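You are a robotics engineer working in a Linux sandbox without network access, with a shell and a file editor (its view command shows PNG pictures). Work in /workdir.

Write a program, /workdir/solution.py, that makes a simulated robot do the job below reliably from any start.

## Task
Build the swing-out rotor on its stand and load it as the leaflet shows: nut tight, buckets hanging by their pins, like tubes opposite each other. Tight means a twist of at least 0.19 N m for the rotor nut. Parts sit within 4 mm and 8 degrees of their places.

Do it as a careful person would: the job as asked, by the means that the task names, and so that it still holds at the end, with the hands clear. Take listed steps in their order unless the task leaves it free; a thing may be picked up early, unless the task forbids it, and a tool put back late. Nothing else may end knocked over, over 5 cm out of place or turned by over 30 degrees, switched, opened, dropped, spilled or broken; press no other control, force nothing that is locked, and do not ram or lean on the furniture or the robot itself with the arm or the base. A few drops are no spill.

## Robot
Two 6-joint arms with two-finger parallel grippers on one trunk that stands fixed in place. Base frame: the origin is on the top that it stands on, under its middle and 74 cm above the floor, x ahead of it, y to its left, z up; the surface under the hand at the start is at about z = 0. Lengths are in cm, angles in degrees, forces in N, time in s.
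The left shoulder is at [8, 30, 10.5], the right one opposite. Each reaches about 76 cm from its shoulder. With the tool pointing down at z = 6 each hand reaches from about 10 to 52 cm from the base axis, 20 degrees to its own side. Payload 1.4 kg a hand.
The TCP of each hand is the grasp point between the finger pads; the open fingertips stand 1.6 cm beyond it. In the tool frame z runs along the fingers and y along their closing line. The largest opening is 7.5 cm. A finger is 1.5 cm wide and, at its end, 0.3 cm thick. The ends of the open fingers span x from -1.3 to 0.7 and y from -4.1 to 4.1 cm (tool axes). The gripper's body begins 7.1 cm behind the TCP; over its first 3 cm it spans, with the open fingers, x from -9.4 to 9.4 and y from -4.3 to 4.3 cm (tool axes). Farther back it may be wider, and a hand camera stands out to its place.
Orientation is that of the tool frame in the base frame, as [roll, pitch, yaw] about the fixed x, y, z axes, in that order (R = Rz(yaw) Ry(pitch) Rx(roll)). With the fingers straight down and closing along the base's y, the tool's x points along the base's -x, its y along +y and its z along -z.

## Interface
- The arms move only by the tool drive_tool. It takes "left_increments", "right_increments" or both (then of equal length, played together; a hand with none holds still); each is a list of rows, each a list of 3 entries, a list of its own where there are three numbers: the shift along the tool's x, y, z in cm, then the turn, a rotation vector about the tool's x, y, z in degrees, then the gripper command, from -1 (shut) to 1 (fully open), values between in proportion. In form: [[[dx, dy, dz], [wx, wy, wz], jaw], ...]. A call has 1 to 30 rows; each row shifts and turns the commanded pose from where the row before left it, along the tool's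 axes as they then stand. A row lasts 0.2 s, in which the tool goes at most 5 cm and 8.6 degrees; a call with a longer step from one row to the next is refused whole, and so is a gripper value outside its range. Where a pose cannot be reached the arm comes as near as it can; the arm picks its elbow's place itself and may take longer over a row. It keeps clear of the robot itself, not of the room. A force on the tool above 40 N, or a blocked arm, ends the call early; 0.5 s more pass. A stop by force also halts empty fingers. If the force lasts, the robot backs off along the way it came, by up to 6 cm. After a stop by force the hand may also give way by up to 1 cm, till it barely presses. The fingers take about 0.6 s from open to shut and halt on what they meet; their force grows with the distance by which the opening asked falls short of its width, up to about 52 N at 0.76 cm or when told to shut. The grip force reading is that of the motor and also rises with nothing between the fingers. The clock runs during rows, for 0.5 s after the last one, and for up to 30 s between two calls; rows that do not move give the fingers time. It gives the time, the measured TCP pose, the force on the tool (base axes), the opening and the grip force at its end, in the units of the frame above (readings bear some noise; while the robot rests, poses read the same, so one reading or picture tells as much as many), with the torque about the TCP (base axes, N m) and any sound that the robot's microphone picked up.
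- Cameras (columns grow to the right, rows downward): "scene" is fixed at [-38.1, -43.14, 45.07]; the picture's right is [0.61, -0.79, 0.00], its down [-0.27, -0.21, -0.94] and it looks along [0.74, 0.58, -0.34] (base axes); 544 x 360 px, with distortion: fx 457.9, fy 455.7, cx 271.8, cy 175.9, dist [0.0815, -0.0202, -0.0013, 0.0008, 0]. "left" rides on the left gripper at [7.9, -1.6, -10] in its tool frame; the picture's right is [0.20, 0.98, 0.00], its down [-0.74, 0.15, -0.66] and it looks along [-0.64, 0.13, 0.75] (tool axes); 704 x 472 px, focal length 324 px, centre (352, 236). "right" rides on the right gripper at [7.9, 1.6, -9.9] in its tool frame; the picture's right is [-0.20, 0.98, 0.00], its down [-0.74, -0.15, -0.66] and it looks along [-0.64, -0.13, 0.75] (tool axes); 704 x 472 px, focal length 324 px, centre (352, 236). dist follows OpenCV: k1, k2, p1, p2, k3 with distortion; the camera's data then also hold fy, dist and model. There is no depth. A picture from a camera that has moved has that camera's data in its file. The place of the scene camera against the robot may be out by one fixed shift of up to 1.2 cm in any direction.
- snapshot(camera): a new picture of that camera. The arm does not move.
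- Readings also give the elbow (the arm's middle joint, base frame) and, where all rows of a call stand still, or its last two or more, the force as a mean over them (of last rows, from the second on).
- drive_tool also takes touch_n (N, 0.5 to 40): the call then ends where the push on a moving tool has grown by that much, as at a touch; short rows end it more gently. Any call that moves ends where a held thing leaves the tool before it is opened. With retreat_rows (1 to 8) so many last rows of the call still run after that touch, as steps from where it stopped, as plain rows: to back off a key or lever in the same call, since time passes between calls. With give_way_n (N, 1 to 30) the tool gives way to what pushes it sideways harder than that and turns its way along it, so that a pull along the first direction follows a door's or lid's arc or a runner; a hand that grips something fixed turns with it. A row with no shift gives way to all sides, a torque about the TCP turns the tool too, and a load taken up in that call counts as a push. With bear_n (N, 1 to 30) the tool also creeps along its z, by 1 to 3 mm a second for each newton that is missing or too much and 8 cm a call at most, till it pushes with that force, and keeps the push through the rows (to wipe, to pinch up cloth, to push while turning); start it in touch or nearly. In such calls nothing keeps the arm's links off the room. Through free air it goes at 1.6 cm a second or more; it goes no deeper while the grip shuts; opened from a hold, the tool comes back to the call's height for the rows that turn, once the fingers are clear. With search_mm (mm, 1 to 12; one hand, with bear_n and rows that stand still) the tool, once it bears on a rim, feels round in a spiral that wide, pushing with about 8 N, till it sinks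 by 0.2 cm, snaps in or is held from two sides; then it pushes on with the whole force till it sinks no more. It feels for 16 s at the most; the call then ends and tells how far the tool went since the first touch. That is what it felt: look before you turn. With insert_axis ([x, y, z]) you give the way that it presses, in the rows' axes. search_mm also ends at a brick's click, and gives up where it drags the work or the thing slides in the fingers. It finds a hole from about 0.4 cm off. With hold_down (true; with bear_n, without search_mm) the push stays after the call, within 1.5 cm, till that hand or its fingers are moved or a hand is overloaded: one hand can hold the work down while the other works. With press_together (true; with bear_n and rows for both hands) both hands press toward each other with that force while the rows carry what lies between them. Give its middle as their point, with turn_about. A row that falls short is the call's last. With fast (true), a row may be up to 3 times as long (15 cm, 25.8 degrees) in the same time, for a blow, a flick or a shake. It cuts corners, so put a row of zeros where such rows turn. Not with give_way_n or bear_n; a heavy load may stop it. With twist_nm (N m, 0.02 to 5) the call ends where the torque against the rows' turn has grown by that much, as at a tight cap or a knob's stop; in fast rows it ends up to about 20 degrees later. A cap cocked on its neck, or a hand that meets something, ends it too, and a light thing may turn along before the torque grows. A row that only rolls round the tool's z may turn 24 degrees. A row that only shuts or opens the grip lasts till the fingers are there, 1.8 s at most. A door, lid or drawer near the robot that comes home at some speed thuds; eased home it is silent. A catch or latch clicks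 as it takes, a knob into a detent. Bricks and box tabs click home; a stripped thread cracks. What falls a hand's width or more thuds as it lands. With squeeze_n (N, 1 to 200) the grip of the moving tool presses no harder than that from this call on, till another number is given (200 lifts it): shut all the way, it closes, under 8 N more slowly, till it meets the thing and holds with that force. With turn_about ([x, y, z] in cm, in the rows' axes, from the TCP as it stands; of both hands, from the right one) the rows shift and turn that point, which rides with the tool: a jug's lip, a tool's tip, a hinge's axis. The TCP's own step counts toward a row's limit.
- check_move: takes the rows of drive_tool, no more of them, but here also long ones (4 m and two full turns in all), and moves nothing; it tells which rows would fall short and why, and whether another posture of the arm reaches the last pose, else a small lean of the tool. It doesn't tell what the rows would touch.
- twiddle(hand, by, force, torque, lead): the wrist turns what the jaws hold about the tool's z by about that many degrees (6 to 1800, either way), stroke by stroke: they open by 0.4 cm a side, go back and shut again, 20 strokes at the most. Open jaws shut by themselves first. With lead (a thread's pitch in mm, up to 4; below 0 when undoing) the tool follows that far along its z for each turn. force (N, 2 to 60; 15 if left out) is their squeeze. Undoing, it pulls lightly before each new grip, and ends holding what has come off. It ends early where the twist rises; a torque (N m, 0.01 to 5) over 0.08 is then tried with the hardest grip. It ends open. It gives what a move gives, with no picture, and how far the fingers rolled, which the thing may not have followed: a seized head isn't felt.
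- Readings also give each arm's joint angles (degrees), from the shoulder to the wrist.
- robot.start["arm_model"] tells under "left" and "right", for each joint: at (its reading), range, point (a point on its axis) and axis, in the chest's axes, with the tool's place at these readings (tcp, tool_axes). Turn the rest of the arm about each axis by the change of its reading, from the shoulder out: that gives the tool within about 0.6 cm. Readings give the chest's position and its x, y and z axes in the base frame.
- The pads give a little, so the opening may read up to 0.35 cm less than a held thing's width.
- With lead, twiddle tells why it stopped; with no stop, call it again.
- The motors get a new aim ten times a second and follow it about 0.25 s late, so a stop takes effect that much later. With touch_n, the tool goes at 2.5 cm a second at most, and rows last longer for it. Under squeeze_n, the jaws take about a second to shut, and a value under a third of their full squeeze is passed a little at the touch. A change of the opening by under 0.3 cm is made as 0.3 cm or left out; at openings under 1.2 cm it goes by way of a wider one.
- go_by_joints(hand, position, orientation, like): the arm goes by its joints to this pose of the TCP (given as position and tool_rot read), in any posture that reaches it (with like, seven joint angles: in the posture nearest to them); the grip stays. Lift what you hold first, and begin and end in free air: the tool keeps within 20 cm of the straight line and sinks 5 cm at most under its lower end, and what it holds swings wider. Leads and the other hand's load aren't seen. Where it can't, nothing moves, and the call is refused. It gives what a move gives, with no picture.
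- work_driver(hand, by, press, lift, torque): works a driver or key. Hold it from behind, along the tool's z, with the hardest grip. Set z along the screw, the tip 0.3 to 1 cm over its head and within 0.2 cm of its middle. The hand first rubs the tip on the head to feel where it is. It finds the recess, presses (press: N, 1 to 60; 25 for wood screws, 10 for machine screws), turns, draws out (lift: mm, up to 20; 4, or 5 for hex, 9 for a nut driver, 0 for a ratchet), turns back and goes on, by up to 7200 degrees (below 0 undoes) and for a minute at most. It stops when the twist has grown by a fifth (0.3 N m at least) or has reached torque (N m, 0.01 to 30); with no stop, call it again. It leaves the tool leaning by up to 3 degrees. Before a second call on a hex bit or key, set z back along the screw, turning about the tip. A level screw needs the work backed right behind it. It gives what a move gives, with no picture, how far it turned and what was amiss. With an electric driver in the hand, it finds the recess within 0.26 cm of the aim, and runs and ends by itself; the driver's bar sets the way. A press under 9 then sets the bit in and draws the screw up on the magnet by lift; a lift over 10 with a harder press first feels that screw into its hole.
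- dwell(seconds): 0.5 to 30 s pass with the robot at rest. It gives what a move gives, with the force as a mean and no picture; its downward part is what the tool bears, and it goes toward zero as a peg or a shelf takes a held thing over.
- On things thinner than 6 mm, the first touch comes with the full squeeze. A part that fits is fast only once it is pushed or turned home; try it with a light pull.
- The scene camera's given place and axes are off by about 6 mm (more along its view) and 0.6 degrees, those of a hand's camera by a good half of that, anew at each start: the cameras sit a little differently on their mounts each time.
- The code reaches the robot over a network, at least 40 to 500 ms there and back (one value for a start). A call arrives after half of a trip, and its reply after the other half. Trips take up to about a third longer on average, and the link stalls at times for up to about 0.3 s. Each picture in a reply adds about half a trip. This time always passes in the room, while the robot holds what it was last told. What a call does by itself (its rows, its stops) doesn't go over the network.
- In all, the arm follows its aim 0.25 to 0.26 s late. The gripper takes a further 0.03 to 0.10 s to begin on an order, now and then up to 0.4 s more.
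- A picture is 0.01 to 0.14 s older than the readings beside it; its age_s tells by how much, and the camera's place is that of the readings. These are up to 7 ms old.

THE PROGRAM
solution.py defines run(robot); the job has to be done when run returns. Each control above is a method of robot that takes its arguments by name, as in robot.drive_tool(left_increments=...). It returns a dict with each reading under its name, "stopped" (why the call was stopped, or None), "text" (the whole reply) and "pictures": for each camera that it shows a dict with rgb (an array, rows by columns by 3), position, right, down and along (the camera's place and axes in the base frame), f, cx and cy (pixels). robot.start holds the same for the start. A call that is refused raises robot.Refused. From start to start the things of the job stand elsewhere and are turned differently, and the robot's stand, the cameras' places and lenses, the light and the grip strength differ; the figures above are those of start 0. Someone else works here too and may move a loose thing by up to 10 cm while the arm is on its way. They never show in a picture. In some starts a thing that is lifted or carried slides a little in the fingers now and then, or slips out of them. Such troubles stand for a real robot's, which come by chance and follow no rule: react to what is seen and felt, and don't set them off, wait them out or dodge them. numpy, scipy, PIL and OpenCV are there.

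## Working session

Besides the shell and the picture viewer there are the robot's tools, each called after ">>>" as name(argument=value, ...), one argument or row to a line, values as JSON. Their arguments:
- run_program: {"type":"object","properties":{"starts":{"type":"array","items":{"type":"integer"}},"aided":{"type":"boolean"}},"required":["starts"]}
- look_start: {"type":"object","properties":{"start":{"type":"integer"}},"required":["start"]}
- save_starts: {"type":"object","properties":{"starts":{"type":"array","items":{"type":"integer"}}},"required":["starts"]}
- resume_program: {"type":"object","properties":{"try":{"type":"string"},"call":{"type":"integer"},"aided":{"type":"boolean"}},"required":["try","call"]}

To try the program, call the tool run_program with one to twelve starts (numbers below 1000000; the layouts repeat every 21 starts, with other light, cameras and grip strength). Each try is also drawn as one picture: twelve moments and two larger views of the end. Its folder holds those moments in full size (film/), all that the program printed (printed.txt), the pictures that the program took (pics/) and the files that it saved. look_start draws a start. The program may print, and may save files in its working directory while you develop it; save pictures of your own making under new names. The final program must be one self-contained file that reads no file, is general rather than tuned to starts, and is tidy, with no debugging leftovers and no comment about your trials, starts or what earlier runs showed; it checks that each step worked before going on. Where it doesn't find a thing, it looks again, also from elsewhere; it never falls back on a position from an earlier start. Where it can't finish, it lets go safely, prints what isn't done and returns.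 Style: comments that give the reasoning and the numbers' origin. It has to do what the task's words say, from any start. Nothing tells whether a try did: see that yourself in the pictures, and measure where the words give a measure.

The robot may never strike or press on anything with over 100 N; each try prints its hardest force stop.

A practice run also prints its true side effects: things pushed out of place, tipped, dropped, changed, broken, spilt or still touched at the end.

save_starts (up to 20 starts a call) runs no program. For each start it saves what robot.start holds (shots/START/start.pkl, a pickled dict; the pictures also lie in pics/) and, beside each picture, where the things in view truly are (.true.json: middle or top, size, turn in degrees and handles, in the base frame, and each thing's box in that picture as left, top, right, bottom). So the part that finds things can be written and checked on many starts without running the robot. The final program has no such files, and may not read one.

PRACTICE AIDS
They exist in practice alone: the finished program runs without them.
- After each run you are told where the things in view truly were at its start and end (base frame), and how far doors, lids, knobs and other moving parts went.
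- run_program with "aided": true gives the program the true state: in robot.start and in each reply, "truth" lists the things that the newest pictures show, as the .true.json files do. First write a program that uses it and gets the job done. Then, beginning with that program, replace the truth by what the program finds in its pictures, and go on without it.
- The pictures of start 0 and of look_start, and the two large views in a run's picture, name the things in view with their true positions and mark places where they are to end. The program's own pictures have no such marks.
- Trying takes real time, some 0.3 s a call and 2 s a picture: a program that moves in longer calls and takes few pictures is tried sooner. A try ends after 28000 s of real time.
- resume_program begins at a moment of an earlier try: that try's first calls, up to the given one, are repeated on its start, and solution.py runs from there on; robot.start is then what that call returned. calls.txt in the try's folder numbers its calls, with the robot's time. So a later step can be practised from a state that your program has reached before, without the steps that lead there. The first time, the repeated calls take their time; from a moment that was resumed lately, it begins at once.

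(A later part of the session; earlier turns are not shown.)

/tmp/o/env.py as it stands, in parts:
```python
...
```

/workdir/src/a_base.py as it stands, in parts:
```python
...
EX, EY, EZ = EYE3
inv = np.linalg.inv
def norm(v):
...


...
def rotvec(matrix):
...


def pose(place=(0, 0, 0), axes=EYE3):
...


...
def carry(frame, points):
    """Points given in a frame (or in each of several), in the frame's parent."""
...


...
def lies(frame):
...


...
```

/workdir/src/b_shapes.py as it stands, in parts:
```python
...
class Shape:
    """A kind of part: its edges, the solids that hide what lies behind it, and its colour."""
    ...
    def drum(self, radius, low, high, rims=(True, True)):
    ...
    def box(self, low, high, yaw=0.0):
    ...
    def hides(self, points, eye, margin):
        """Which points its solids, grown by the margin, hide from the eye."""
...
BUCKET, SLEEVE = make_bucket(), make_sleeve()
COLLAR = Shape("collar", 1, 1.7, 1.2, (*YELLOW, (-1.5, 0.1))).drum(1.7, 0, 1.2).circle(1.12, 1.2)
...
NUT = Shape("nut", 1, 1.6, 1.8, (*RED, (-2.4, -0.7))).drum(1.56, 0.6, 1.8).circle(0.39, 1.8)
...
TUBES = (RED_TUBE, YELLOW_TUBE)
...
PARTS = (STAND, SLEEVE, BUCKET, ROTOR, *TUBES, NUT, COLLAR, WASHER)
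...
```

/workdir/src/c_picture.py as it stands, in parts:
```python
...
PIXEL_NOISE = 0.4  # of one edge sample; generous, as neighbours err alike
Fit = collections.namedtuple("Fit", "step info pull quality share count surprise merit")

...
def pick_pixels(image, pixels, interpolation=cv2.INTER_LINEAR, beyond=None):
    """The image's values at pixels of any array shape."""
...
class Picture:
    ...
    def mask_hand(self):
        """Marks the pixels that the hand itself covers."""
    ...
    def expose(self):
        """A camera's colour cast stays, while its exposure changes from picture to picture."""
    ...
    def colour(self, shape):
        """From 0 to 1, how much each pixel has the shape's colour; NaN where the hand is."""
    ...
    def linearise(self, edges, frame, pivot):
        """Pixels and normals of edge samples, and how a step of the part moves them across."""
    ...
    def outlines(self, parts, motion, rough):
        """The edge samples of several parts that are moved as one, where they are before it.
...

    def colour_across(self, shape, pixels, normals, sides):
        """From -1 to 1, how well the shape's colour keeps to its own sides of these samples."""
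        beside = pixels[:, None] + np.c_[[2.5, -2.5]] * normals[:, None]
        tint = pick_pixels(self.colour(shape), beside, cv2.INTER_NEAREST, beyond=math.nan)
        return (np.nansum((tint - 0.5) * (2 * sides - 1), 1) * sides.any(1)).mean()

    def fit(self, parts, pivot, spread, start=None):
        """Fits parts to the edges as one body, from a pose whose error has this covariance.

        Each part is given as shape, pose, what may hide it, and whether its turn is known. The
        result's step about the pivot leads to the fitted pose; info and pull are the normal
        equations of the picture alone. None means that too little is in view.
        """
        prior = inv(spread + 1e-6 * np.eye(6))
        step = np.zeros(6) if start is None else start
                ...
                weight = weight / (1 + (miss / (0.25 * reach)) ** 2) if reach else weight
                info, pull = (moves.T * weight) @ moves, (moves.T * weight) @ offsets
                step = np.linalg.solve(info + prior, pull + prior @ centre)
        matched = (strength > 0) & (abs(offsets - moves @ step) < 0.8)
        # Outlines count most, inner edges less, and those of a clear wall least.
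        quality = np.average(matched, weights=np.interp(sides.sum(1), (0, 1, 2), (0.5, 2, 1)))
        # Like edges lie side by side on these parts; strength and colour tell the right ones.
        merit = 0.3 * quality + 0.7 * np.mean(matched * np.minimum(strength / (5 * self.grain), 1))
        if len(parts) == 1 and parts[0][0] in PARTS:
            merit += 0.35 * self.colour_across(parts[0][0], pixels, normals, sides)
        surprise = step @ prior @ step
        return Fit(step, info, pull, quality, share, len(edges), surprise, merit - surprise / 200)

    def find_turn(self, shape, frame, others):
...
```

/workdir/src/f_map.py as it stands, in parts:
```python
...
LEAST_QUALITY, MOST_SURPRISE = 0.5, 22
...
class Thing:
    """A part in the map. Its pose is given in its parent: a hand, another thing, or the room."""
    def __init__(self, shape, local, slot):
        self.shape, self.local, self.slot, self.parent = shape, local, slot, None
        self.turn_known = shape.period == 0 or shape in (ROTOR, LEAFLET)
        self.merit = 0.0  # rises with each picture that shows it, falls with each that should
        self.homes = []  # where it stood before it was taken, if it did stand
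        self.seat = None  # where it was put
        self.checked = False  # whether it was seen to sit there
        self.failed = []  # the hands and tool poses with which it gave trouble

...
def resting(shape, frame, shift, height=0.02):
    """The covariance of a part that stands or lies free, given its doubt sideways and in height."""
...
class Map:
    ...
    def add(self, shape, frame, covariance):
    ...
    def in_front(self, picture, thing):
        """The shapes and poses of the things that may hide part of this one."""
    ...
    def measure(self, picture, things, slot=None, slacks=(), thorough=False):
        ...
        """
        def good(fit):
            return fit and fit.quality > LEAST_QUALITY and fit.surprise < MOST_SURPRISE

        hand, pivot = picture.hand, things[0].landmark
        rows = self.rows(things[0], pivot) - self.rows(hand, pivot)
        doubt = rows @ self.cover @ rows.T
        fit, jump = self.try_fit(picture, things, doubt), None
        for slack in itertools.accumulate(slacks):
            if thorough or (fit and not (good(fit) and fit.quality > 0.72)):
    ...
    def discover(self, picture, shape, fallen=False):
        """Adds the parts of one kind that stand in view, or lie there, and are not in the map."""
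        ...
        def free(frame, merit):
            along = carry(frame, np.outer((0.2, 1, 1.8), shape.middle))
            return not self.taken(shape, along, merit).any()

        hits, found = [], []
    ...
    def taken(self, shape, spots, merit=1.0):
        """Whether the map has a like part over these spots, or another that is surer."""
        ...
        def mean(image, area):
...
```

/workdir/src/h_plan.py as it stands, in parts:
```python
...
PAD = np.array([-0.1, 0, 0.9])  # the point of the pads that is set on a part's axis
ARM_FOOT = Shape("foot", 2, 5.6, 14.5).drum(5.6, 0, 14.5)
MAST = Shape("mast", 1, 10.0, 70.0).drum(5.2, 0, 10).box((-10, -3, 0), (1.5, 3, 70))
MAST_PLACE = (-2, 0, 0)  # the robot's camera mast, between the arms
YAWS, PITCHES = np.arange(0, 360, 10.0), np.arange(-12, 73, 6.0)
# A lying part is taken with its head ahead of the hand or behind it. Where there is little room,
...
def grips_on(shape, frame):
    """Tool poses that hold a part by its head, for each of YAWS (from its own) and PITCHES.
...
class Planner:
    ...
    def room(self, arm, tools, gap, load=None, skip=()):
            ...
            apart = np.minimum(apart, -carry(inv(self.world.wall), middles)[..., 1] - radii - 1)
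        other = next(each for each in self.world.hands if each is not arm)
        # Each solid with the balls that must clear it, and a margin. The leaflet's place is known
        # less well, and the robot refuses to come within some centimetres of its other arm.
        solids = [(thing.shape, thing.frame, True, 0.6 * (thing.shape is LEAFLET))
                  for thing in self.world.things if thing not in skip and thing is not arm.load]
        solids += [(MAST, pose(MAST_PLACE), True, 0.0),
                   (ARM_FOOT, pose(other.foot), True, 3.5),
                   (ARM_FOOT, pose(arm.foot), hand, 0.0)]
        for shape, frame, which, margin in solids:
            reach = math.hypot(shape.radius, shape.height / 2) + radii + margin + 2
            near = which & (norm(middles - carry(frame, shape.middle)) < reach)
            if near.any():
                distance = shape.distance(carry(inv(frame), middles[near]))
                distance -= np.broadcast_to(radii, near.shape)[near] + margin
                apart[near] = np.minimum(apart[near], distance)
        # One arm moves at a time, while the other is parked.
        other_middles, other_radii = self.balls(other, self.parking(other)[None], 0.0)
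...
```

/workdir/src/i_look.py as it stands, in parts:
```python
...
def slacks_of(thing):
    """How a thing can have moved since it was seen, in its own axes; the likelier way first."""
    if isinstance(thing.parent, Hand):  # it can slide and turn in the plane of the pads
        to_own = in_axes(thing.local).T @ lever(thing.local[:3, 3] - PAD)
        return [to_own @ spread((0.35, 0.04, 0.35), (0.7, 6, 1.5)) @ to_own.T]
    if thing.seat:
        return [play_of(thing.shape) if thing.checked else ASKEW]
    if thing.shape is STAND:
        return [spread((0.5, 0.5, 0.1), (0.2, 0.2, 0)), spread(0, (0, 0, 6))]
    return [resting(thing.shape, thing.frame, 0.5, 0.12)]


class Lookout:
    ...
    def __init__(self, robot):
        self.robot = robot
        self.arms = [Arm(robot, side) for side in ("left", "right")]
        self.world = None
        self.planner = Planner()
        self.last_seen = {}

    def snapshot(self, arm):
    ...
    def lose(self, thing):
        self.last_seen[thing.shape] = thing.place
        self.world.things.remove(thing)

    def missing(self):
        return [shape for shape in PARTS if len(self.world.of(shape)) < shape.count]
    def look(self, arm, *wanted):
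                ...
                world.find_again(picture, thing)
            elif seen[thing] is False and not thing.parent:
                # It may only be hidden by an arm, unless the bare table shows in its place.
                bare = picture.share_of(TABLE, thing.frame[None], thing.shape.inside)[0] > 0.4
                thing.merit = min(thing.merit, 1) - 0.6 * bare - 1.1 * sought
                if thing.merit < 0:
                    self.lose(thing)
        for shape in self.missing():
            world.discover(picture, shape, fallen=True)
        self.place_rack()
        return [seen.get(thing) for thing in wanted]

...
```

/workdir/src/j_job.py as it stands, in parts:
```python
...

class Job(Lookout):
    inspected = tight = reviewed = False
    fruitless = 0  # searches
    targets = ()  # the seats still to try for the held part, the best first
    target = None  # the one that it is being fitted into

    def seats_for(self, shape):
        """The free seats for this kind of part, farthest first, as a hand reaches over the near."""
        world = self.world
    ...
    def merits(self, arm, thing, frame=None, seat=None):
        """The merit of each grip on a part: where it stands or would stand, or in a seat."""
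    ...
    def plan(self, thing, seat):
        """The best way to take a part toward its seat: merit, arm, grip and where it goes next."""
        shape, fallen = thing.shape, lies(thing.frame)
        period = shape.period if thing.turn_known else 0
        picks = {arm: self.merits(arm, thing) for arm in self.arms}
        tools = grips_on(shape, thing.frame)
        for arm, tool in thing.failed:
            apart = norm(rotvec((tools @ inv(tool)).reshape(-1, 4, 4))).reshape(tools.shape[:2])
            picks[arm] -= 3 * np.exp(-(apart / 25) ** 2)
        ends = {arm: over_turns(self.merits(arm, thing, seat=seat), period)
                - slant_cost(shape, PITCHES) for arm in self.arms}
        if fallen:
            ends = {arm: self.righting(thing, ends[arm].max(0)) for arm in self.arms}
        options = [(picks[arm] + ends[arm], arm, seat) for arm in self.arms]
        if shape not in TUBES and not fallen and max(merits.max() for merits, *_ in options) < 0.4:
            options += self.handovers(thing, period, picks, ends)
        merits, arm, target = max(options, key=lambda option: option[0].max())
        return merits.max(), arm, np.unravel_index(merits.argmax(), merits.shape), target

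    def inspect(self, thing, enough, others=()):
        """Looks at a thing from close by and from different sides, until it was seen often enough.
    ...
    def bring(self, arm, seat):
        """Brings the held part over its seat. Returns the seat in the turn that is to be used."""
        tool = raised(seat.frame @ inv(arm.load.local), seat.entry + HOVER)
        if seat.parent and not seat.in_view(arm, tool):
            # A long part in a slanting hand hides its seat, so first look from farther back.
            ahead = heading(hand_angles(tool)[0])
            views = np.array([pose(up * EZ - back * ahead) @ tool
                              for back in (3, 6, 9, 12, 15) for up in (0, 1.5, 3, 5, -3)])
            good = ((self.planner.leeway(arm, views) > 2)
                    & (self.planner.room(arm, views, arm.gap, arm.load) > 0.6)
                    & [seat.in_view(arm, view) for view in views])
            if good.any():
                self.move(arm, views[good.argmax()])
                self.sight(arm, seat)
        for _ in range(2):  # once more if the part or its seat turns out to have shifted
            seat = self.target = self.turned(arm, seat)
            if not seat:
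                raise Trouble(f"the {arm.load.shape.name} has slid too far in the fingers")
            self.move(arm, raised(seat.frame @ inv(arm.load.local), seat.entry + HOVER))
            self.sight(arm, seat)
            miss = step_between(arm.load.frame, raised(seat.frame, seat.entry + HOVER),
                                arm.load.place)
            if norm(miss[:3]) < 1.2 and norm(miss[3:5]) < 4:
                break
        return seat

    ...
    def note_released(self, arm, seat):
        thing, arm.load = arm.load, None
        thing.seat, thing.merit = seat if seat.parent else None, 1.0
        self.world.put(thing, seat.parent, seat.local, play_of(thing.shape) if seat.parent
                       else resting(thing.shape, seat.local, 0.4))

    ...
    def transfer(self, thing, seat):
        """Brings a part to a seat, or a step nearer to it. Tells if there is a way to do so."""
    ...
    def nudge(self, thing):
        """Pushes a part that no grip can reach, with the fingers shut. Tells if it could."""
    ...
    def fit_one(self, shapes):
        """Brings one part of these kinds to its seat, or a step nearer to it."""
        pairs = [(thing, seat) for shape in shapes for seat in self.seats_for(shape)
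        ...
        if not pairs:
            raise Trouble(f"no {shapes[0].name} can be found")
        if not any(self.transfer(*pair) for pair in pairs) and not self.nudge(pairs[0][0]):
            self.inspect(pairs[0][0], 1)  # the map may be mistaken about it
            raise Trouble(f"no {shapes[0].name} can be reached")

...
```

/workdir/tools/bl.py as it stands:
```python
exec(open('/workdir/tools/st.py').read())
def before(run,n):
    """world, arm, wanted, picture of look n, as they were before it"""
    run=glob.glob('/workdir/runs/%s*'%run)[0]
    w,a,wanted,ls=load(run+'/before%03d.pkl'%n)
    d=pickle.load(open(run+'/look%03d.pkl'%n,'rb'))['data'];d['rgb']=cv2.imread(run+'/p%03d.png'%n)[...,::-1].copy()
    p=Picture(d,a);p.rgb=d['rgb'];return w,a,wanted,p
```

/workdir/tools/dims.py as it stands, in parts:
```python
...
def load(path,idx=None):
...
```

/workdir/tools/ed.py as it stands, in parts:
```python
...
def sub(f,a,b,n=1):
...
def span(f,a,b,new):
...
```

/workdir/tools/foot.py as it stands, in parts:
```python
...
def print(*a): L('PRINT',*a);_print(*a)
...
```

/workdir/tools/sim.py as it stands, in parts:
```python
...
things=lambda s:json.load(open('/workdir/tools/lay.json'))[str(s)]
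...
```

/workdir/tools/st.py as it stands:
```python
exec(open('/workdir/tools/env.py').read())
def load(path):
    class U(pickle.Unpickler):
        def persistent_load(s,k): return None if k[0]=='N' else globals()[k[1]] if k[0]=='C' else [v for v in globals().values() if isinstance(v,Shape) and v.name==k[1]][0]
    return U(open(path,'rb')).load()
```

```bash
cd /workdir && cat > /tmp/tint.py <<'EOF'
import os;os.environ['OMP_NUM_THREADS']=os.environ['OPENBLAS_NUM_THREADS']='1'
exec(open('/workdir/tools/bl.py').read());import re
cv2.setNumThreads(1)
SH={v.name:v for v in list(globals().values()) if isinstance(v,Shape)};out=[]
for name in sys.argv[2:]:
    run=glob.glob('/workdir/runs/%s*'%name)[0]
    for n,res in re.findall(r'look#(\d+) . ([TF?]+)',open(run+'/dev.txt').read()):
        n=int(n)
        if res[0]!='T': continue
        w,a,wanted,p=before(name,n);d=pickle.load(open(run+'/look%03d.pkl'%n,'rb'));p.camera=d['camera'];p.mask_hand();p.expose()
        t=wanted[0];c=[i for i,x in enumerate(d['things']) if x[3] and x[0]==t.shape.name]
        if not c: continue
        i=c[0];nm,fr,tk,_=d['things'][i]
        others=[(SH[o[0]],o[1]) for j,o in enumerate(d['things']) if j!=i]
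        edges,sides,share=p.outlines([(SH[nm],fr,others,tk)],np.eye(4),False)
        if len(edges)<10: continue
        px,nr,_=p.linearise(edges,np.eye(4),EZ)
        beside=px[:,None]+np.c_[[2.5,-2.5]]*nr[:,None];tint=pick_pixels(p.colour(SH[nm]),beside,cv2.INTER_NEAREST,beyond=math.nan)
        out.append((name,n,nm,'held' if isinstance(t.parent,Hand) else 'seat' if t.parent else 'lies' if lies(fr) else 'free',p.colour_across(SH[nm],px,nr,sides),np.nanmean(tint[sides>0])))
pickle.dump(out,open(sys.argv[1],'wb'))
EOF
time (python3 /tmp/tint.py /tmp/t1.pkl 035_start98 035_start108 035_start111 035_start114 035_start115 039_start210 039_start215 039_start202 034_start92 034_start93 034_start94 & python3 /tmp/tint.py /tmp/t2.pkl 035_start116 035_start117 035_start121 039_start211 039_start212 039_start214 034_start95 034_start96 034_start97; wait); python3 - <<'EOF'
import pickle,numpy as np,collections
o=pickle.load(open('/tmp/t1.pkl','rb'))+pickle.load(open('/tmp/t2.pkl','rb'))
g=collections.defaultdict(list)
for r in o:
    sus=r[0] in('039_start210','039_start211','039_start215')
    g[r[2],r[3],sus].append(r[4:])
np.set_printoptions(precision=2,suppress=True)
for k in sorted(g):
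    if not k[2] or k[0] in('sleeve','washer'): v=np.array(g[k]);print(k,len(v),np.percentile(v[:,0],[0,2,10,50]),np.percentile(v[:,1],[0,2,10,50]))
EOF
```

```text
('bucket', 'free', False) 195 [0.34 0.61 0.68 0.8 ] [0.53 0.75 0.81 0.88]
('bucket', 'held', False) 316 [0.29 0.37 0.49 0.76] [0.69 0.8  0.85 0.91]
('bucket', 'lies', False) 39 [0.43 0.44 0.48 0.58] [0.73 0.73 0.75 0.9 ]
('bucket', 'seat', False) 54 [0.33 0.44 0.52 0.73] [0.63 0.78 0.84 0.91]
('collar', 'free', False) 43 [0.54 0.62 0.71 0.8 ] [0.68 0.73 0.8  0.86]
('collar', 'held', False) 61 [0.47 0.55 0.59 0.79] [0.68 0.72 0.75 0.88]
('collar', 'seat', False) 13 [0.66 0.66 0.68 0.7 ] [0.76 0.76 0.77 0.79]
('nut', 'free', False) 52 [0.29 0.47 0.75 0.81] [0.5  0.6  0.81 0.86]
('nut', 'held', False) 55 [0.11 0.2  0.62 0.76] [0.46 0.52 0.75 0.85]
('nut', 'seat', False) 287 [0.61 0.68 0.74 0.84] [0.73 0.77 0.81 0.88]
('red tube', 'free', False) 85 [0.   0.13 0.24 0.42] [0.   0.42 0.51 0.79]
('red tube', 'held', False) 117 [-0.03 -0.01 -0.    0.03] [0.06 0.12 0.15 0.2 ]
('red tube', 'seat', False) 24 [0.32 0.33 0.37 0.65] [0.54 0.55 0.6  0.98]
('rotor', 'free', False) 41 [0.28 0.29 0.37 0.54] [0.58 0.58 0.62 0.73]
('rotor', 'held', False) 69 [0.29 0.31 0.34 0.43] [0.58 0.59 0.61 0.69]
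('rotor', 'seat', False) 13 [0.37 0.39 0.49 0.53] [0.62 0.64 0.7  0.73]
('sleeve', 'free', False) 151 [0.28 0.31 0.39 0.68] [0.46 0.48 0.55 0.77]
('sleeve', 'free', True) 49 [0.35 0.36 0.5  0.84] [0.5  0.52 0.62 0.88]
('sleeve', 'held', False) 237 [-0.31 -0.05  0.22  0.51] [0.24 0.35 0.49 0.66]
('sleeve', 'held', True) 76 [-0.62 -0.39 -0.33  0.57] [0.   0.   0.   0.71]
('sleeve', 'lies', False) 9 [0.4  0.41 0.43 0.73] [0.53 0.53 0.55 0.78]
('sleeve', 'lies', True) 52 [-0.26 -0.09 -0.03  0.63] [0.   0.14 0.24 0.72]
('sleeve', 'seat', False) 48 [-0.03  0.01  0.27  0.85] [0.32 0.33 0.51 0.9 ]
('sleeve', 'seat', True) 26 [-0.55 -0.53 -0.5  -0.36] [0. 0. 0. 0.]
('stand', 'free', False) 27 [0.4  0.47 0.55 0.6 ] [0.58 0.65 0.71 0.75]
('washer', 'free', False) 48 [-0.34 -0.33 -0.28  0.49] [0.   0.   0.05 0.62]
('washer', 'free', True) 16 [-0.34 -0.33 -0.22  0.5 ] [0.01 0.02 0.1  0.61]
('washer', 'held', False) 48 [-0.72 -0.43 -0.33  0.31] [0.17 0.22 0.29 0.66]
('washer', 'held', True) 10 [-0.02  0.04  0.3   0.43] [0.49 0.5  0.54 0.71]
('washer', 'seat', False) 13 [-0.22 -0.17  0.03  0.51] [0.47 0.49 0.6  0.89]
('washer', 'seat', True) 45 [-0.18 -0.05 -0.01  0.1 ] [0.31 0.32 0.41 0.66]
('yellow tube', 'free', False) 93 [-0.02 -0.    0.04  0.26] [0.17 0.18 0.26 0.59]
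('yellow tube', 'held', False) 116 [-0.09 -0.07 -0.03  0.02] [0.07 0.08 0.13 0.2 ]
('yellow tube', 'lies', False) 9 [0.21 0.21 0.21 0.22] [0.42 0.42 0.44 0.64]
('yellow tube', 'seat', False) 22 [0.37 0.38 0.46 0.5 ] [0.64 0.64 0.66 0.72]
real	1m9.613s
user	1m44.087s
sys	0m8.285s
```

```bash
cd /workdir && awk '$1>=476 && $1<=490' runs/039_start211/dev.txt | tr -s ' ' | cut -c1-170; python3 tools/show.py 039_start211 103 105 107 108 -s 0.9 -w 2
```

```text
 476 look#102 l T buc q0.80 s0.81 x2
 476 sight -> rel [0.03 0.08 0.79] tilt 89.8 twist -0.1 F [-1.4, -0.3, 0.0]
 477 insert -> seat(table [37.3 33.9 2. ]) 
 480 look#103 l ? +bucket[37.1 34.1 1.8]
 480 let_go L seat(table [37.3 33.9 2. ]) -> 
 480 === state saved
 480 search (bucket) -> True 
 480 plan bucket[37.1 34.1 1.8] seat(rotor [33.8 3.1 2.8]) -> (-3.37,L,(0,2),seat(rotor [33.8 3.1 2.8])) 
 483 look#104 l T buc q0.84 s1.00 x6
 486 arrive z2.9 [-1. 2.1 -0.1] [ 0.5 -0. -1.5] rot 0.1
 487 look#105 l T buc q0.80 s0.91 x10 | *buc q0.84 s0.91 x1
 488 shut gap 3.93
 489 pick L bucket[37. 34.1 6. ] (0,2) -> True gap 3.93 posture [ -7. 33. 7. -74. -31.]
 490 STOP stopped in row 21 (left hand): the held thing left the tool; the commanded pose is now the measured one [-0.06, -0.09, 0.01] [0.9, -1.0, -1.3] gap 1.94 []
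 490 bring L seat(table [34. 20. 0.]) !! the bucket has slipped out of the fingers
 490 insert L seat(table [34. 20. 0.]) !! the bucket has slipped out of the fingers
 490 PRINT the bucket has slipped out of the fingers
```

View /workdir/pics/show.png

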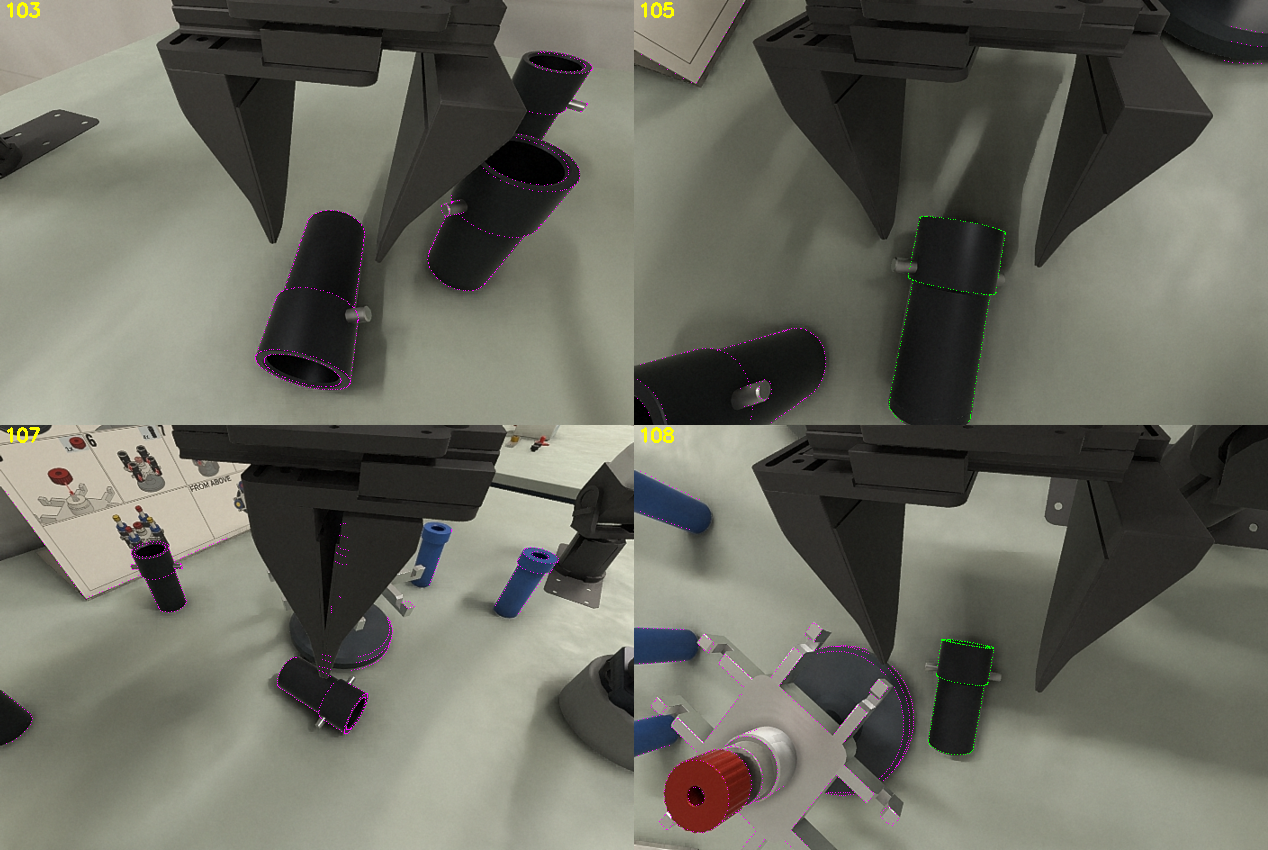

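```bash
cd /workdir && cat > /tmp/e3.py <<'EOF'
exec(open('/workdir/tools/ed.py').read())
sub('h_plan.py','''ARM_FOOT = Shape("foot", 2, 5.6, 14.5).drum(5.6, 0, 14.5)
''','''ARM_FOOT = Shape("foot", 2, 5.6, 14.5).drum(5.6, 0, 14.5)
# The room round a foot's plate into which the robot refuses to move, as check_move tells.
FOOT_PLATE = Shape("plate", 2, 12.0, 5.9).box((-3.8, -11.4, 0), (3.8, 11.4, 5.9))
''')
sub('h_plan.py','''                   (ARM_FOOT, pose(arm.foot), hand, 0.0)]
''','''                   (ARM_FOOT, pose(arm.foot), hand, 0.0),
                   *((FOOT_PLATE, pose(each.foot), hand, 0.0) for each in (arm, other))]
''')
# colour check
sub('c_picture.py','"step info pull quality share count surprise merit"','"step info pull quality share count surprise tint merit"')
span('c_picture.py','    def colour_across(','    def fit(','''    def colour_across(self, shape, pixels, normals, sides):
        """How much of the shape's colour lies on its own sides of these edge samples (0 to 1).

        Also tells how well the colour keeps to those sides (-1 to 1).
        """
        beside = pixels[:, None] + np.c_[[2.5, -2.5]] * normals[:, None]
        tint = pick_pixels(self.colour(shape), beside, cv2.INTER_NEAREST, beyond=math.nan)
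        tint = np.nan_to_num(tint, nan=0.5)
        return (np.average(tint, weights=sides + 1e-9),
                (((tint - 0.5) * (2 * sides - 1)).sum(1) * sides.any(1)).mean())

''')
sub('c_picture.py','''        if len(parts) == 1 and parts[0][0] in PARTS:
            merit += 0.35 * self.colour_across(parts[0][0], pixels, normals, sides)
        surprise = step @ prior @ step
        return Fit(step, info, pull, quality, share, len(edges), surprise, merit - surprise / 200)
''','''        tint, contrast = 1.0, 0.0
        if len(parts) == 1 and parts[0][0] in PARTS:
            tint, contrast = self.colour_across(parts[0][0], pixels, normals, sides)
        surprise = step @ prior @ step
        return Fit(step, info, pull, quality, share, len(edges), surprise, tint,
                   merit + 0.35 * contrast - surprise / 200)
''')
sub('f_map.py','''        def good(fit):
            return fit and fit.quality > LEAST_QUALITY and fit.surprise < MOST_SURPRISE

        hand, pivot''','''        def good(fit):
            return (fit and fit.quality > LEAST_QUALITY and fit.surprise < MOST_SURPRISE
                    and fit.tint >= 0.1 * vivid)

        # An empty bucket has much the edges of a sleeve, so a part with a strong colour must show
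        # some of it. Of a tube that is only sure when its cap is all there is to see.
        vivid = things[0].shape in (COLLAR, NUT, BUCKET, SLEEVE) + TUBES * bool(things[0].seat)
        hand, pivot''')
# ghosts
sub('f_map.py','''            along = carry(frame, np.outer((0.2, 1, 1.8), shape.middle))
            return not self.taken(shape, along, merit).any()
''','''            along = carry(frame, np.outer(np.linspace(0.2, 1.8, 5), shape.middle))
            # A standing part looks much like one that lies behind it.
            hidden = [other.hides(carry(inv(at), along), carry(inv(at), picture.camera[:3, 3]), 0.3)
                      for other, at in self.in_front(picture, Thing(shape, frame, None))]
            ghost = lies(frame) and np.any(hidden, 0).mean() > 0.5
            return not ghost and not self.taken(shape, along, merit).any()
''')
# propped parts
sub('f_map.py','''        self.homes = []  # where it stood''','''        self.strayed = False  # whether it was lost for a time, and so may have fallen on something
        self.homes = []  # where it stood''')
sub('i_look.py','''    return [resting(thing.shape, thing.frame, 0.5, 0.12)]
''','''    propped = [resting(thing.shape, thing.frame, 0.3, 1.0)] * thing.strayed
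    return [resting(thing.shape, thing.frame, 0.5, 0.12), *propped]
''')
sub('i_look.py','''            world.discover(picture, shape, fallen=True)
''','''            for thing in world.discover(picture, shape, fallen=True):
                thing.strayed = shape in self.dropped
''')
sub('f_map.py','whether it was lost for a time, and so may have fallen on something','whether it has fallen, and so may be propped on something')
sub('i_look.py','''        self.last_seen = {}
''','''        self.last_seen = {}  # for each kind of part, where one was lost
        self.dropped = set()  # the kinds of which one has fallen
''')
sub('j_job.py','''                seat = self.target
                if seat and norm(''','''                self.dropped.add(arm.load.shape)
                seat = self.target
                if seat and seat.parent and norm(''')
sub('j_job.py','''        thing.seat, thing.merit = seat if seat.parent else None, 1.0
''','''        thing.seat, thing.merit, thing.strayed = seat if seat.parent else None, 1.0, False
''')
# repeated troubles
sub('j_job.py','''        picks = {arm: self.merits(arm, thing) for arm in self.arms}
        tools = grips_on(shape, thing.frame)
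        for arm, tool in thing.failed:
            apart = norm(rotvec((tools @ inv(tool)).reshape(-1, 4, 4))).reshape(tools.shape[:2])
            picks[arm] -= 3 * np.exp(-(apart / 25) ** 2)
''','''        picks = {arm: self.merits(arm, thing) - trouble_cost(arm, thing) for arm in self.arms}
''')
sub('j_job.py','''class Job(Lookout):''','''def trouble_cost(arm, thing):
    """What each grip on a part costs for the troubles that like grips gave: three rule it out."""
    tools = grips_on(thing.shape, thing.frame)
    count = np.zeros(tools.shape[:2])
    for tool in (tool for each, tool in thing.failed if each is arm):
        steps = (inv(tool) @ tools).reshape(-1, 4, 4)
        count.flat += np.exp(-(norm(rotvec(steps)) / 25) ** 2 - (norm(steps[:, :3, 3]) / 5) ** 2)
    return np.where(count > 2.5, np.inf, 3 * np.maximum(count, count ** 3))


class Job(Lookout):''')
sub('j_job.py','''        if not any(self.transfer(*pair) for pair in pairs) and not self.nudge(pairs[0][0]):
            self.inspect(pairs[0][0], 1)  # the map may be mistaken about it
            raise Trouble''','''        thing = pairs[0][0]
        if not any(self.transfer(*pair) for pair in pairs) and not self.nudge(thing):
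            thing.failed.clear()
            if not self.inspect(thing, 1):  # the map may be mistaken, or the part may have rolled
                self.lose(thing)
            raise Trouble''')
sub('i_look.py','''        self.world.things.remove(thing)

    def missing''','''        self.world.things = [other for other in self.world.things if other is not thing]

    def missing''')
EOF
python3 /tmp/e3.py; python3 tools/build.py; awk 'length>100 {print FILENAME":"FNR": "length": "$0}' src/[a-j]_*.py; sed -n 1,60p tools/sim.py | cut -c1-260
```

```text
2595 lines
# kinematic dry run of the whole job on a saved layout
exec(open('/workdir/tools/env.py').read())
things=lambda s:json.load(open('/workdir/tools/lay.json'))[str(s)]
NAME={'rotor stand':STAND,'swing bucket':BUCKET,'tube sleeve':SLEEVE,'thick washer':WASHER,'rotor nut':NUT,'collar':COLLAR,'rotor':ROTOR,'red tube':RED_TUBE,'yellow tube':YELLOW_TUBE,'leaflet':LEAFLET}
V='-v' in sys.argv
class R:
    class Refused(Exception): pass
def play(self,aims,openings=None,**o):
    self.parked=False;self.aim=self.read=aims[-1]
    self.gap=self.opening if self.opening>0 else getattr(self,'w',0.0);self.reply={self.side+'_contact_force':[0,0,0],self.side+'_ft_torque':[0,0,0],'stopped':None}
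Arm.play=play;Arm.reaches=lambda *a:True
Arm.arrive=lambda self,goal,*a,**k:self.play([goal])
class Dry(Job):
    def look(self,arm,*w):
        for t in w:
            if not t.turn_known and not lies(t.frame): t.turn_known=True
        return [True]*len(w)
    def search(self,*a): return True
    def lose(self,t): pass
    def pick(self,arm,thing,grip,*a):
        arm.w=GRIPS[thing.shape].width-0.1;self.pk=(thing.place.round().astype(int)[:2].tolist(),self.planner.posture(arm,grips_on(thing.shape,thing.frame)[grip]).round().astype(int)[[1,3,4]].tolist(),self.merits(arm,thing)[grip]);return Job.pick(self,arm,thin
    def best_push(self,t,lift):
        r=self.bp=Job.best_push(self,t,lift);return r
    def nudge(self,t):
        if not Job.nudge(self,t): raise Stuck('unreached')
        arm,tool,sh=self.bp;m=carry(t.frame,t.shape.middle);way=unit(sh);L=norm(sh)-1;ax=t.frame[:3,2]*(1,1,0);ac=np.cross(ax,EZ)
        u=np.clip(np.cross(carry(tool,PAD)-m,way)[2]/(np.cross(ax,way)[2]+1e-6)/(t.shape.height/2),-.67,.67);al=np.r_[-1,0,1.]
        end=carry(t.frame,np.outer(1+al,t.shape.middle))+L*(way+np.outer((1+3*u*al)/(1+3*u*u)-1,ac)*(ac@way))
        t.local=pose((end[1]-m)*(1,1,0))@about(m,lies(t.frame)*(bearing_of(end[-1]-end[0])-bearing_of(t.frame[:3,2]))*EZ)@t.local;self.out.append('push%s%d'%(arm.side[0].upper(),hand_angles(tool)[1]))
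    def tighten(self):
        nut=self.world.of(NUT)[0];a,y,p,sw=self.stroke_for(nut);self.out.append('T%s%d/%d'%(a.side[0],PITCHES[p],sw));nut.local=pose(NUT_LEVEL*EZ);self.tight=True
    def let_go(self,arm,seat):
        t=arm.load;po=self.planner.posture(arm,arm.true()).round().astype(int)
        if V: print(' ',t.shape.name,arm.side[0],'from %s %s m%.1f'%self.pk,'->',seat.frame[:3,3].round(),po[[1,3,4]])
        self.out.append('%s%s%d%s'%(t.shape.name[0],arm.side[0].upper(),round(self.pk[1][2]),'' if seat.parent else '*'))
        L=arm.linkage;b=L.sign[2]*(L.solve(raised(arm.true(),seat.mouth)[None])[0][0,2]-L.zero[2])
        if b<45: self.out[-1]+='(b%d)'%b
        Job.let_go(self,arm,seat);arm.w=0
def make(s):
    r=R();r.start=pickle.load(open('/workdir/shots/%d/start.pkl'%s,'rb'));J=Dry(r);J.world=J.planner.world=Map(J.arms);J.out=[]
    for x in things(s):
        if x['name'] in NAME:
            sh=NAME[x['name']];t=J.world.add(sh,upright((*x['centre'][:2],TUBE_FOOT*(sh in TUBES)),x['yaw']),spread(.01,.1));t.turn_known=True
        if x['name']=='tube holder': J.world.add(RACK,upright((*x['centre'][:2],0),x['yaw']),spread(0,0))
    if not J.world.of(RACK): J.place_rack()
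    J.world.table=np.ones((len(TABLE_X),len(TABLE_Y)),np.float32);J.world.table[TABLE_X<-2]=-1
    d=pickle.load(open('/workdir/tools/tab/tab%d.pkl'%s,'rb'));k=list(d);J.world.table=d[k[0]];J.world.find_wall()
    for a in J.arms: a.aim=a.read=J.planner.tools_at(a,[mirrored(a,PARKED)])[0];a.gap=a.opening=0.;a.parked=True
    J.lack=[sh.name[:3] for sh in J.missing()]+['leaf']*(not J.world.of(LEAFLET));return J
if __name__=='__main__':
  for s in [int(a) for a in sys.argv[1:] if a[0]!='-']:
    J=make(s);t0=time.time()
    try:
        if hasattr(Job,'clear_ahead'): J.clear_ahead()
        J.work()
    except (Trouble,Stuck) as e: J.out.append('FAIL %s'%e)
    print(s,J.world.of(STAND)[0].place[:2].round(),J.lack,' '.join(J.out),'%.0fs'%(time.time()-t0),flush=True)
```

```bash
cd /workdir && ls && wc -l src/*.py && cat tools/foot.py tools/st.py tools/simall.sh tools/dropall.sh tools/res.sh
```

```text
old
pics
runs
shots
solution.py
src
start0
tools
   155 src/a_base.py
   254 src/b_shapes.py
   304 src/c_picture.py
    62 src/e_kin.py
   439 src/f_map.py
   139 src/g_arm.py
   214 src/h_plan.py
   228 src/i_look.py
   788 src/j_job.py
    31 src/kin0.py
    75 src/vis0.py
  2689 total
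import glob,pickle,time,traceback,functools
DEV=dict(stop=None)
NAME={'rotor stand':'stand','swing bucket':'bucket','tube sleeve':'sleeve','thick washer':'washer','rotor nut':'nut'}
np.set_printoptions(suppress=True,linewidth=200,precision=2)
_f=open('dev.txt','a');N=dict(calls=0,pics=0,depth=0,t=0)
import builtins
def L(*a): builtins.print('%4d'%N['calls'],' '*N['depth'],*a,file=_f,flush=True)
def _d(x):
    if isinstance(x,Arm): return x.side[0].upper()
    if isinstance(x,Thing): return '%s%s'%(x.shape.name,x.place.round(1))
    if isinstance(x,Seat): return 'seat(%s %s)'%(x.parent.shape.name if x.parent else 'table',x.frame[:3,3].round(1))
    if isinstance(x,Shape): return x.name
    if isinstance(x,np.ndarray): return str(x[:3,3].round(1)) if x.shape==(4,4) else str(x.round(2)) if x.size<8 else '..'
    if isinstance(x,(list,tuple)): return '('+','.join(map(_d,x))+')' if len(x)<7 else '..'
    return '%.2f'%x if isinstance(x,float) else str(x)
def trace(cls,name,post=None):
    f=getattr(cls,name,None)
    if f is None: return
    def g(self,*a,**k):
        N['depth']+=1;t=time.process_time()
        try: r=f(self,*a,**k)
        except Trouble as e: N['depth']-=1;L(name,*map(_d,a),'!!',e);raise
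        N['depth']-=1;L(name,*(map(_d,a) if name not in('sight','lower','insert','bring') else ()),'->',_d(r) if r is not None else '',post(self,*a) if post else '',*(['%.1fs'%(time.process_time()-t)] if time.process_time()-t>2 else []));return r
    setattr(cls,name,g)
def _post(self,arm,*a): return 'posture %s'%Planner.posture(arm,arm.true()).round(0)
for n in 'plan inspect insert let_go survey tighten stroke_for recover search check review'.split(): trace(Job,n)
trace(Job,'pick',lambda s,arm,*a:'gap %.2f %s'%(arm.gap,_post(s,arm)));trace(Job,'bring',_post)
def _rel(s,arm,seat,*a):
    m=step_between(seat.frame,arm.load.frame,arm.load.place);return 'rel %s tilt %.1f twist %.1f F %s'%(m[:3].round(2),tilt_of(arm.load.frame),wrap(m[5],arm.load.shape.period or 1e-3),arm.reply[arm.side+'_contact_force'])
for n in 'sight lower'.split(): trace(Job,n,_rel)
_arr,_run=Arm.arrive,Arm.run;TR=[]
def arun(self,*a,**k): _run(self,*a,**k);TR.append(self.true())
def arrive(self,goal,pivot,*a,**k):
    TR.clear()
    try: _arr(self,goal,pivot,*a,**k)
    finally: L('arrive z%.1f'%pivot[2],*[(10*step_between(t,goal,pivot)[:3]).round(1) for t in TR],'rot %.1f'%norm(step_between(TR[-1],goal,pivot)[3:]) if TR else '')
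Arm.arrive,Arm.run=arrive,arun
_wig=Job.wiggle
def wig(self,arm,*a): L('before wiggle h %.2f aim-read %.2f'%(self.height_over(arm,self.target),arm.aim[2,3]-arm.read[2,3]),arm.reply[arm.side+'_contact_force']);return _wig(arm,*a)
Job.wiggle=wig
NOTES=[];FITS=[];_try,_mea,_upd=Map.try_fit,Map.measure,Map.update
def tryf(self,*a): f=_try(self,*a);FITS.append([f,False]);return f
def upd(self,rows,info,pull):
    for f in FITS: f[1]=f[1] or (f[0] is not None and f[0].info is info)
    _upd(self,rows,info,pull)
def mea(self,p,ts,*a):
    FITS.clear();r=_mea(self,p,ts,*a)
    NOTES.extend((ts,f,k>0) for k,(f,used) in enumerate(FITS) if f is not None and (k==0 or used));del NOTES[:-200];return r
Map.try_fit,Map.measure,Map.update=tryf,mea,upd
class P(pickle.Pickler):
    def persistent_id(s,o): return ('S',o.name) if isinstance(o,Shape) else ('C',o.__name__) if isinstance(o,type) and globals().get(o.__name__) is o else ('N',0) if isinstance(o,Proxy) else None
_look=Lookout.look;_snap=Lookout.snapshot
def snap(self,arm):
    global PIC;PIC=_snap(self,arm);return PIC
Lookout.snapshot=snap
def look(self,arm,*wanted):
    P(open('before%03d.pkl'%N['pics'],'wb')).dump((self.world,arm,wanted,self.last_seen))
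    NOTES.clear();before=set(self.world.things);r=_look(self,arm,*wanted)
    out=['%s%s q%.2f s%.2f x%.0f'%('*'*lo,ts[0].shape.name[:3] if len(ts)==1 else 'G%d'%len(ts),f.quality,f.share,f.surprise) for ts,f,lo in NOTES if lo or (len(ts)==1 and ts[0] in wanted[:2]) or f.share>0.5 and(f.quality<0.5)]
    ch=['%s%s'%('+' if t not in before else '-',_d(t)) for t in before^set(self.world.things)]
    L('look#%d'%(N['pics']-1),arm.side[0],''.join('?' if x is None else 'T' if x else 'F' for x in r),' | '.join(out),*ch)
    p=PIC;pickle.dump(dict(data=N['data'],camera=p.camera,f=p.focal,mount=arm.eye.mount,gap=p.gap,things=[(t.shape.name,t.frame,t.turn_known,t in wanted) for t in self.world.things],truth=N.get('truth')),open('look%03d.pkl'%(N['pics']-1),'wb'))
    return r
Lookout.look=look
_play=Arm.play
def play(self,*a,**k):
    r=_play(self,*a,**k)
    if r: L('STOP',r,self.reply[self.side+'_ft_torque'],self.reply[self.side+'_contact_force'],'gap',self.gap,[l for l in self.reply['text'].split('\n') if 'reach' in l])
    return r
Arm.play=play
class Proxy:
    def __init__(s,robot): s.r=robot;s.start=robot.start;s.Refused=robot.Refused;s.log=[];s.survey=True
    def __getattr__(s,n):
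        f=getattr(s.r,n)
        def g(**k):
            r=f(**k);N['calls']+=1
            for k2 in r:
                if 'sound' in k2 or 'hear' in k2: L('SOUND',k2,r[k2])
            if n=='snapshot':
                N['truth']=r.get('truth');N['data']={a:b for a,b in r['pictures'][k['camera']].items() if a!='rgb'};cv2.imwrite('p%03d.png'%N['pics'],r['pictures'][k['camera']]['rgb'][...,::-1]);N['pics']+=1
                if s.survey: r['cam']=k['camera'];r['gap']=[a for a in s.job.arms if a.side==k['camera']][0].gap;s.log.append(r)
            return r
        return g
def save_state(job):
    P(open('state%04d.pkl'%N['calls'],'wb')).dump(job)
def load_state(path,robot):
    class U(pickle.Unpickler):
        def persistent_load(s,k): return robot if k[0]=='N' else globals()[k[1]] if k[0]=='C' else [v for v in globals().values() if isinstance(v,Shape) and v.name==k[1]][0]
    job=U(open(path,'rb')).load();job.robot=robot;N['calls']=int(path[-8:-4])
    for a in job.arms: a.robot=robot
    for t in job.world.things: t.__dict__.setdefault('failed',[])
    return job
_adv=Job.advance
def advance(self):
    save_state(self);L('=== state saved');return _adv(self)
Job.advance=advance
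_survey=Job.survey
def survey(self):
    try: _survey(self)
    finally:
        if self.robot.survey: pickle.dump((self.robot.start,self.robot.log),open('log.pkl','wb'));self.robot.survey=False;self.robot.log=[]
    L(' '.join('%s/%.0f'%(_d(t),t.merit)+('y%.0f'%yaw_of(t.frame) if t.shape.period and t.turn_known else '') for t in self.world.things),[s.name for s in self.missing()])
    L([a.errors[:6].round(1) for a in self.arms])
Job.survey=survey
trace(Job,'nut_height',lambda s,arm,n:'')
_run_all=run;_init=Job.__init__
def init(self,robot): robot.job=self;_init(self,robot)
Job.__init__=init
def main(robot): _run_all(robot)
_print=builtins.print
def print(*a): L('PRINT',*a);_print(*a)
def resumed(path,robot):
    job=robot.job=load_state(glob.glob('/workdir/runs/'+path.split('/')[0]+'*')[0]+'/state%04d.pkl'%int(path.split('/')[1]),robot);robot.survey=False;return job
def go_on(job):
    try: job.work()
    except Stuck as e: print('Stuck',e)
    job.leave()
def run(robot):
    try: main(Proxy(robot))
    except (Exception,SystemExit) as e:
        L(traceback.format_exc()[-600:] if not isinstance(e,(Trouble,Stuck)) else e);print('EXC',repr(e))
    L('cpu %.0f'%time.process_time(),'pics',N['pics'])
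_shut=Arm.shut
def shut(self,sq):
    _shut(self,sq)
    if sq<30: L('shut gap',self.gap)
Arm.shut=shut
exec(open('/workdir/tools/env.py').read())
def load(path):
    class U(pickle.Unpickler):
        def persistent_load(s,k): return None if k[0]=='N' else globals()[k[1]] if k[0]=='C' else [v for v in globals().values() if isinstance(v,Shape) and v.name==k[1]][0]
    return U(open(path,'rb')).load()
cd /workdir;(timeout 560 python3 tools/sim.py 0 1 2 3 4 5 6 7 8 9 > /tmp/a.txt 2>&1 & timeout 560 python3 tools/sim.py 10 11 12 13 14 15 16 17 18 19 > /tmp/b.txt 2>&1; wait); cat /tmp/a.txt /tmp/b.txt | uniq | cut -c1-220
cd /workdir; python3 tools/drops.py $(seq 0 2 19) > /tmp/a.txt 2>&1 & python3 tools/drops.py $(seq 1 2 19) > /tmp/b.txt 2>&1; wait; cat /tmp/a.txt /tmp/b.txt
#!/bin/bash
# res.sh RUN CALL [most troubles]: build a program that goes on from a saved state
cd /workdir; cat > /tmp/exp.py <<X
SPARE_ROUNDS=${3:-14}
def main(robot): go_on(resumed('$1/$2',robot))
X
python3 tools/build.py tools/foot.py /tmp/exp.py
```

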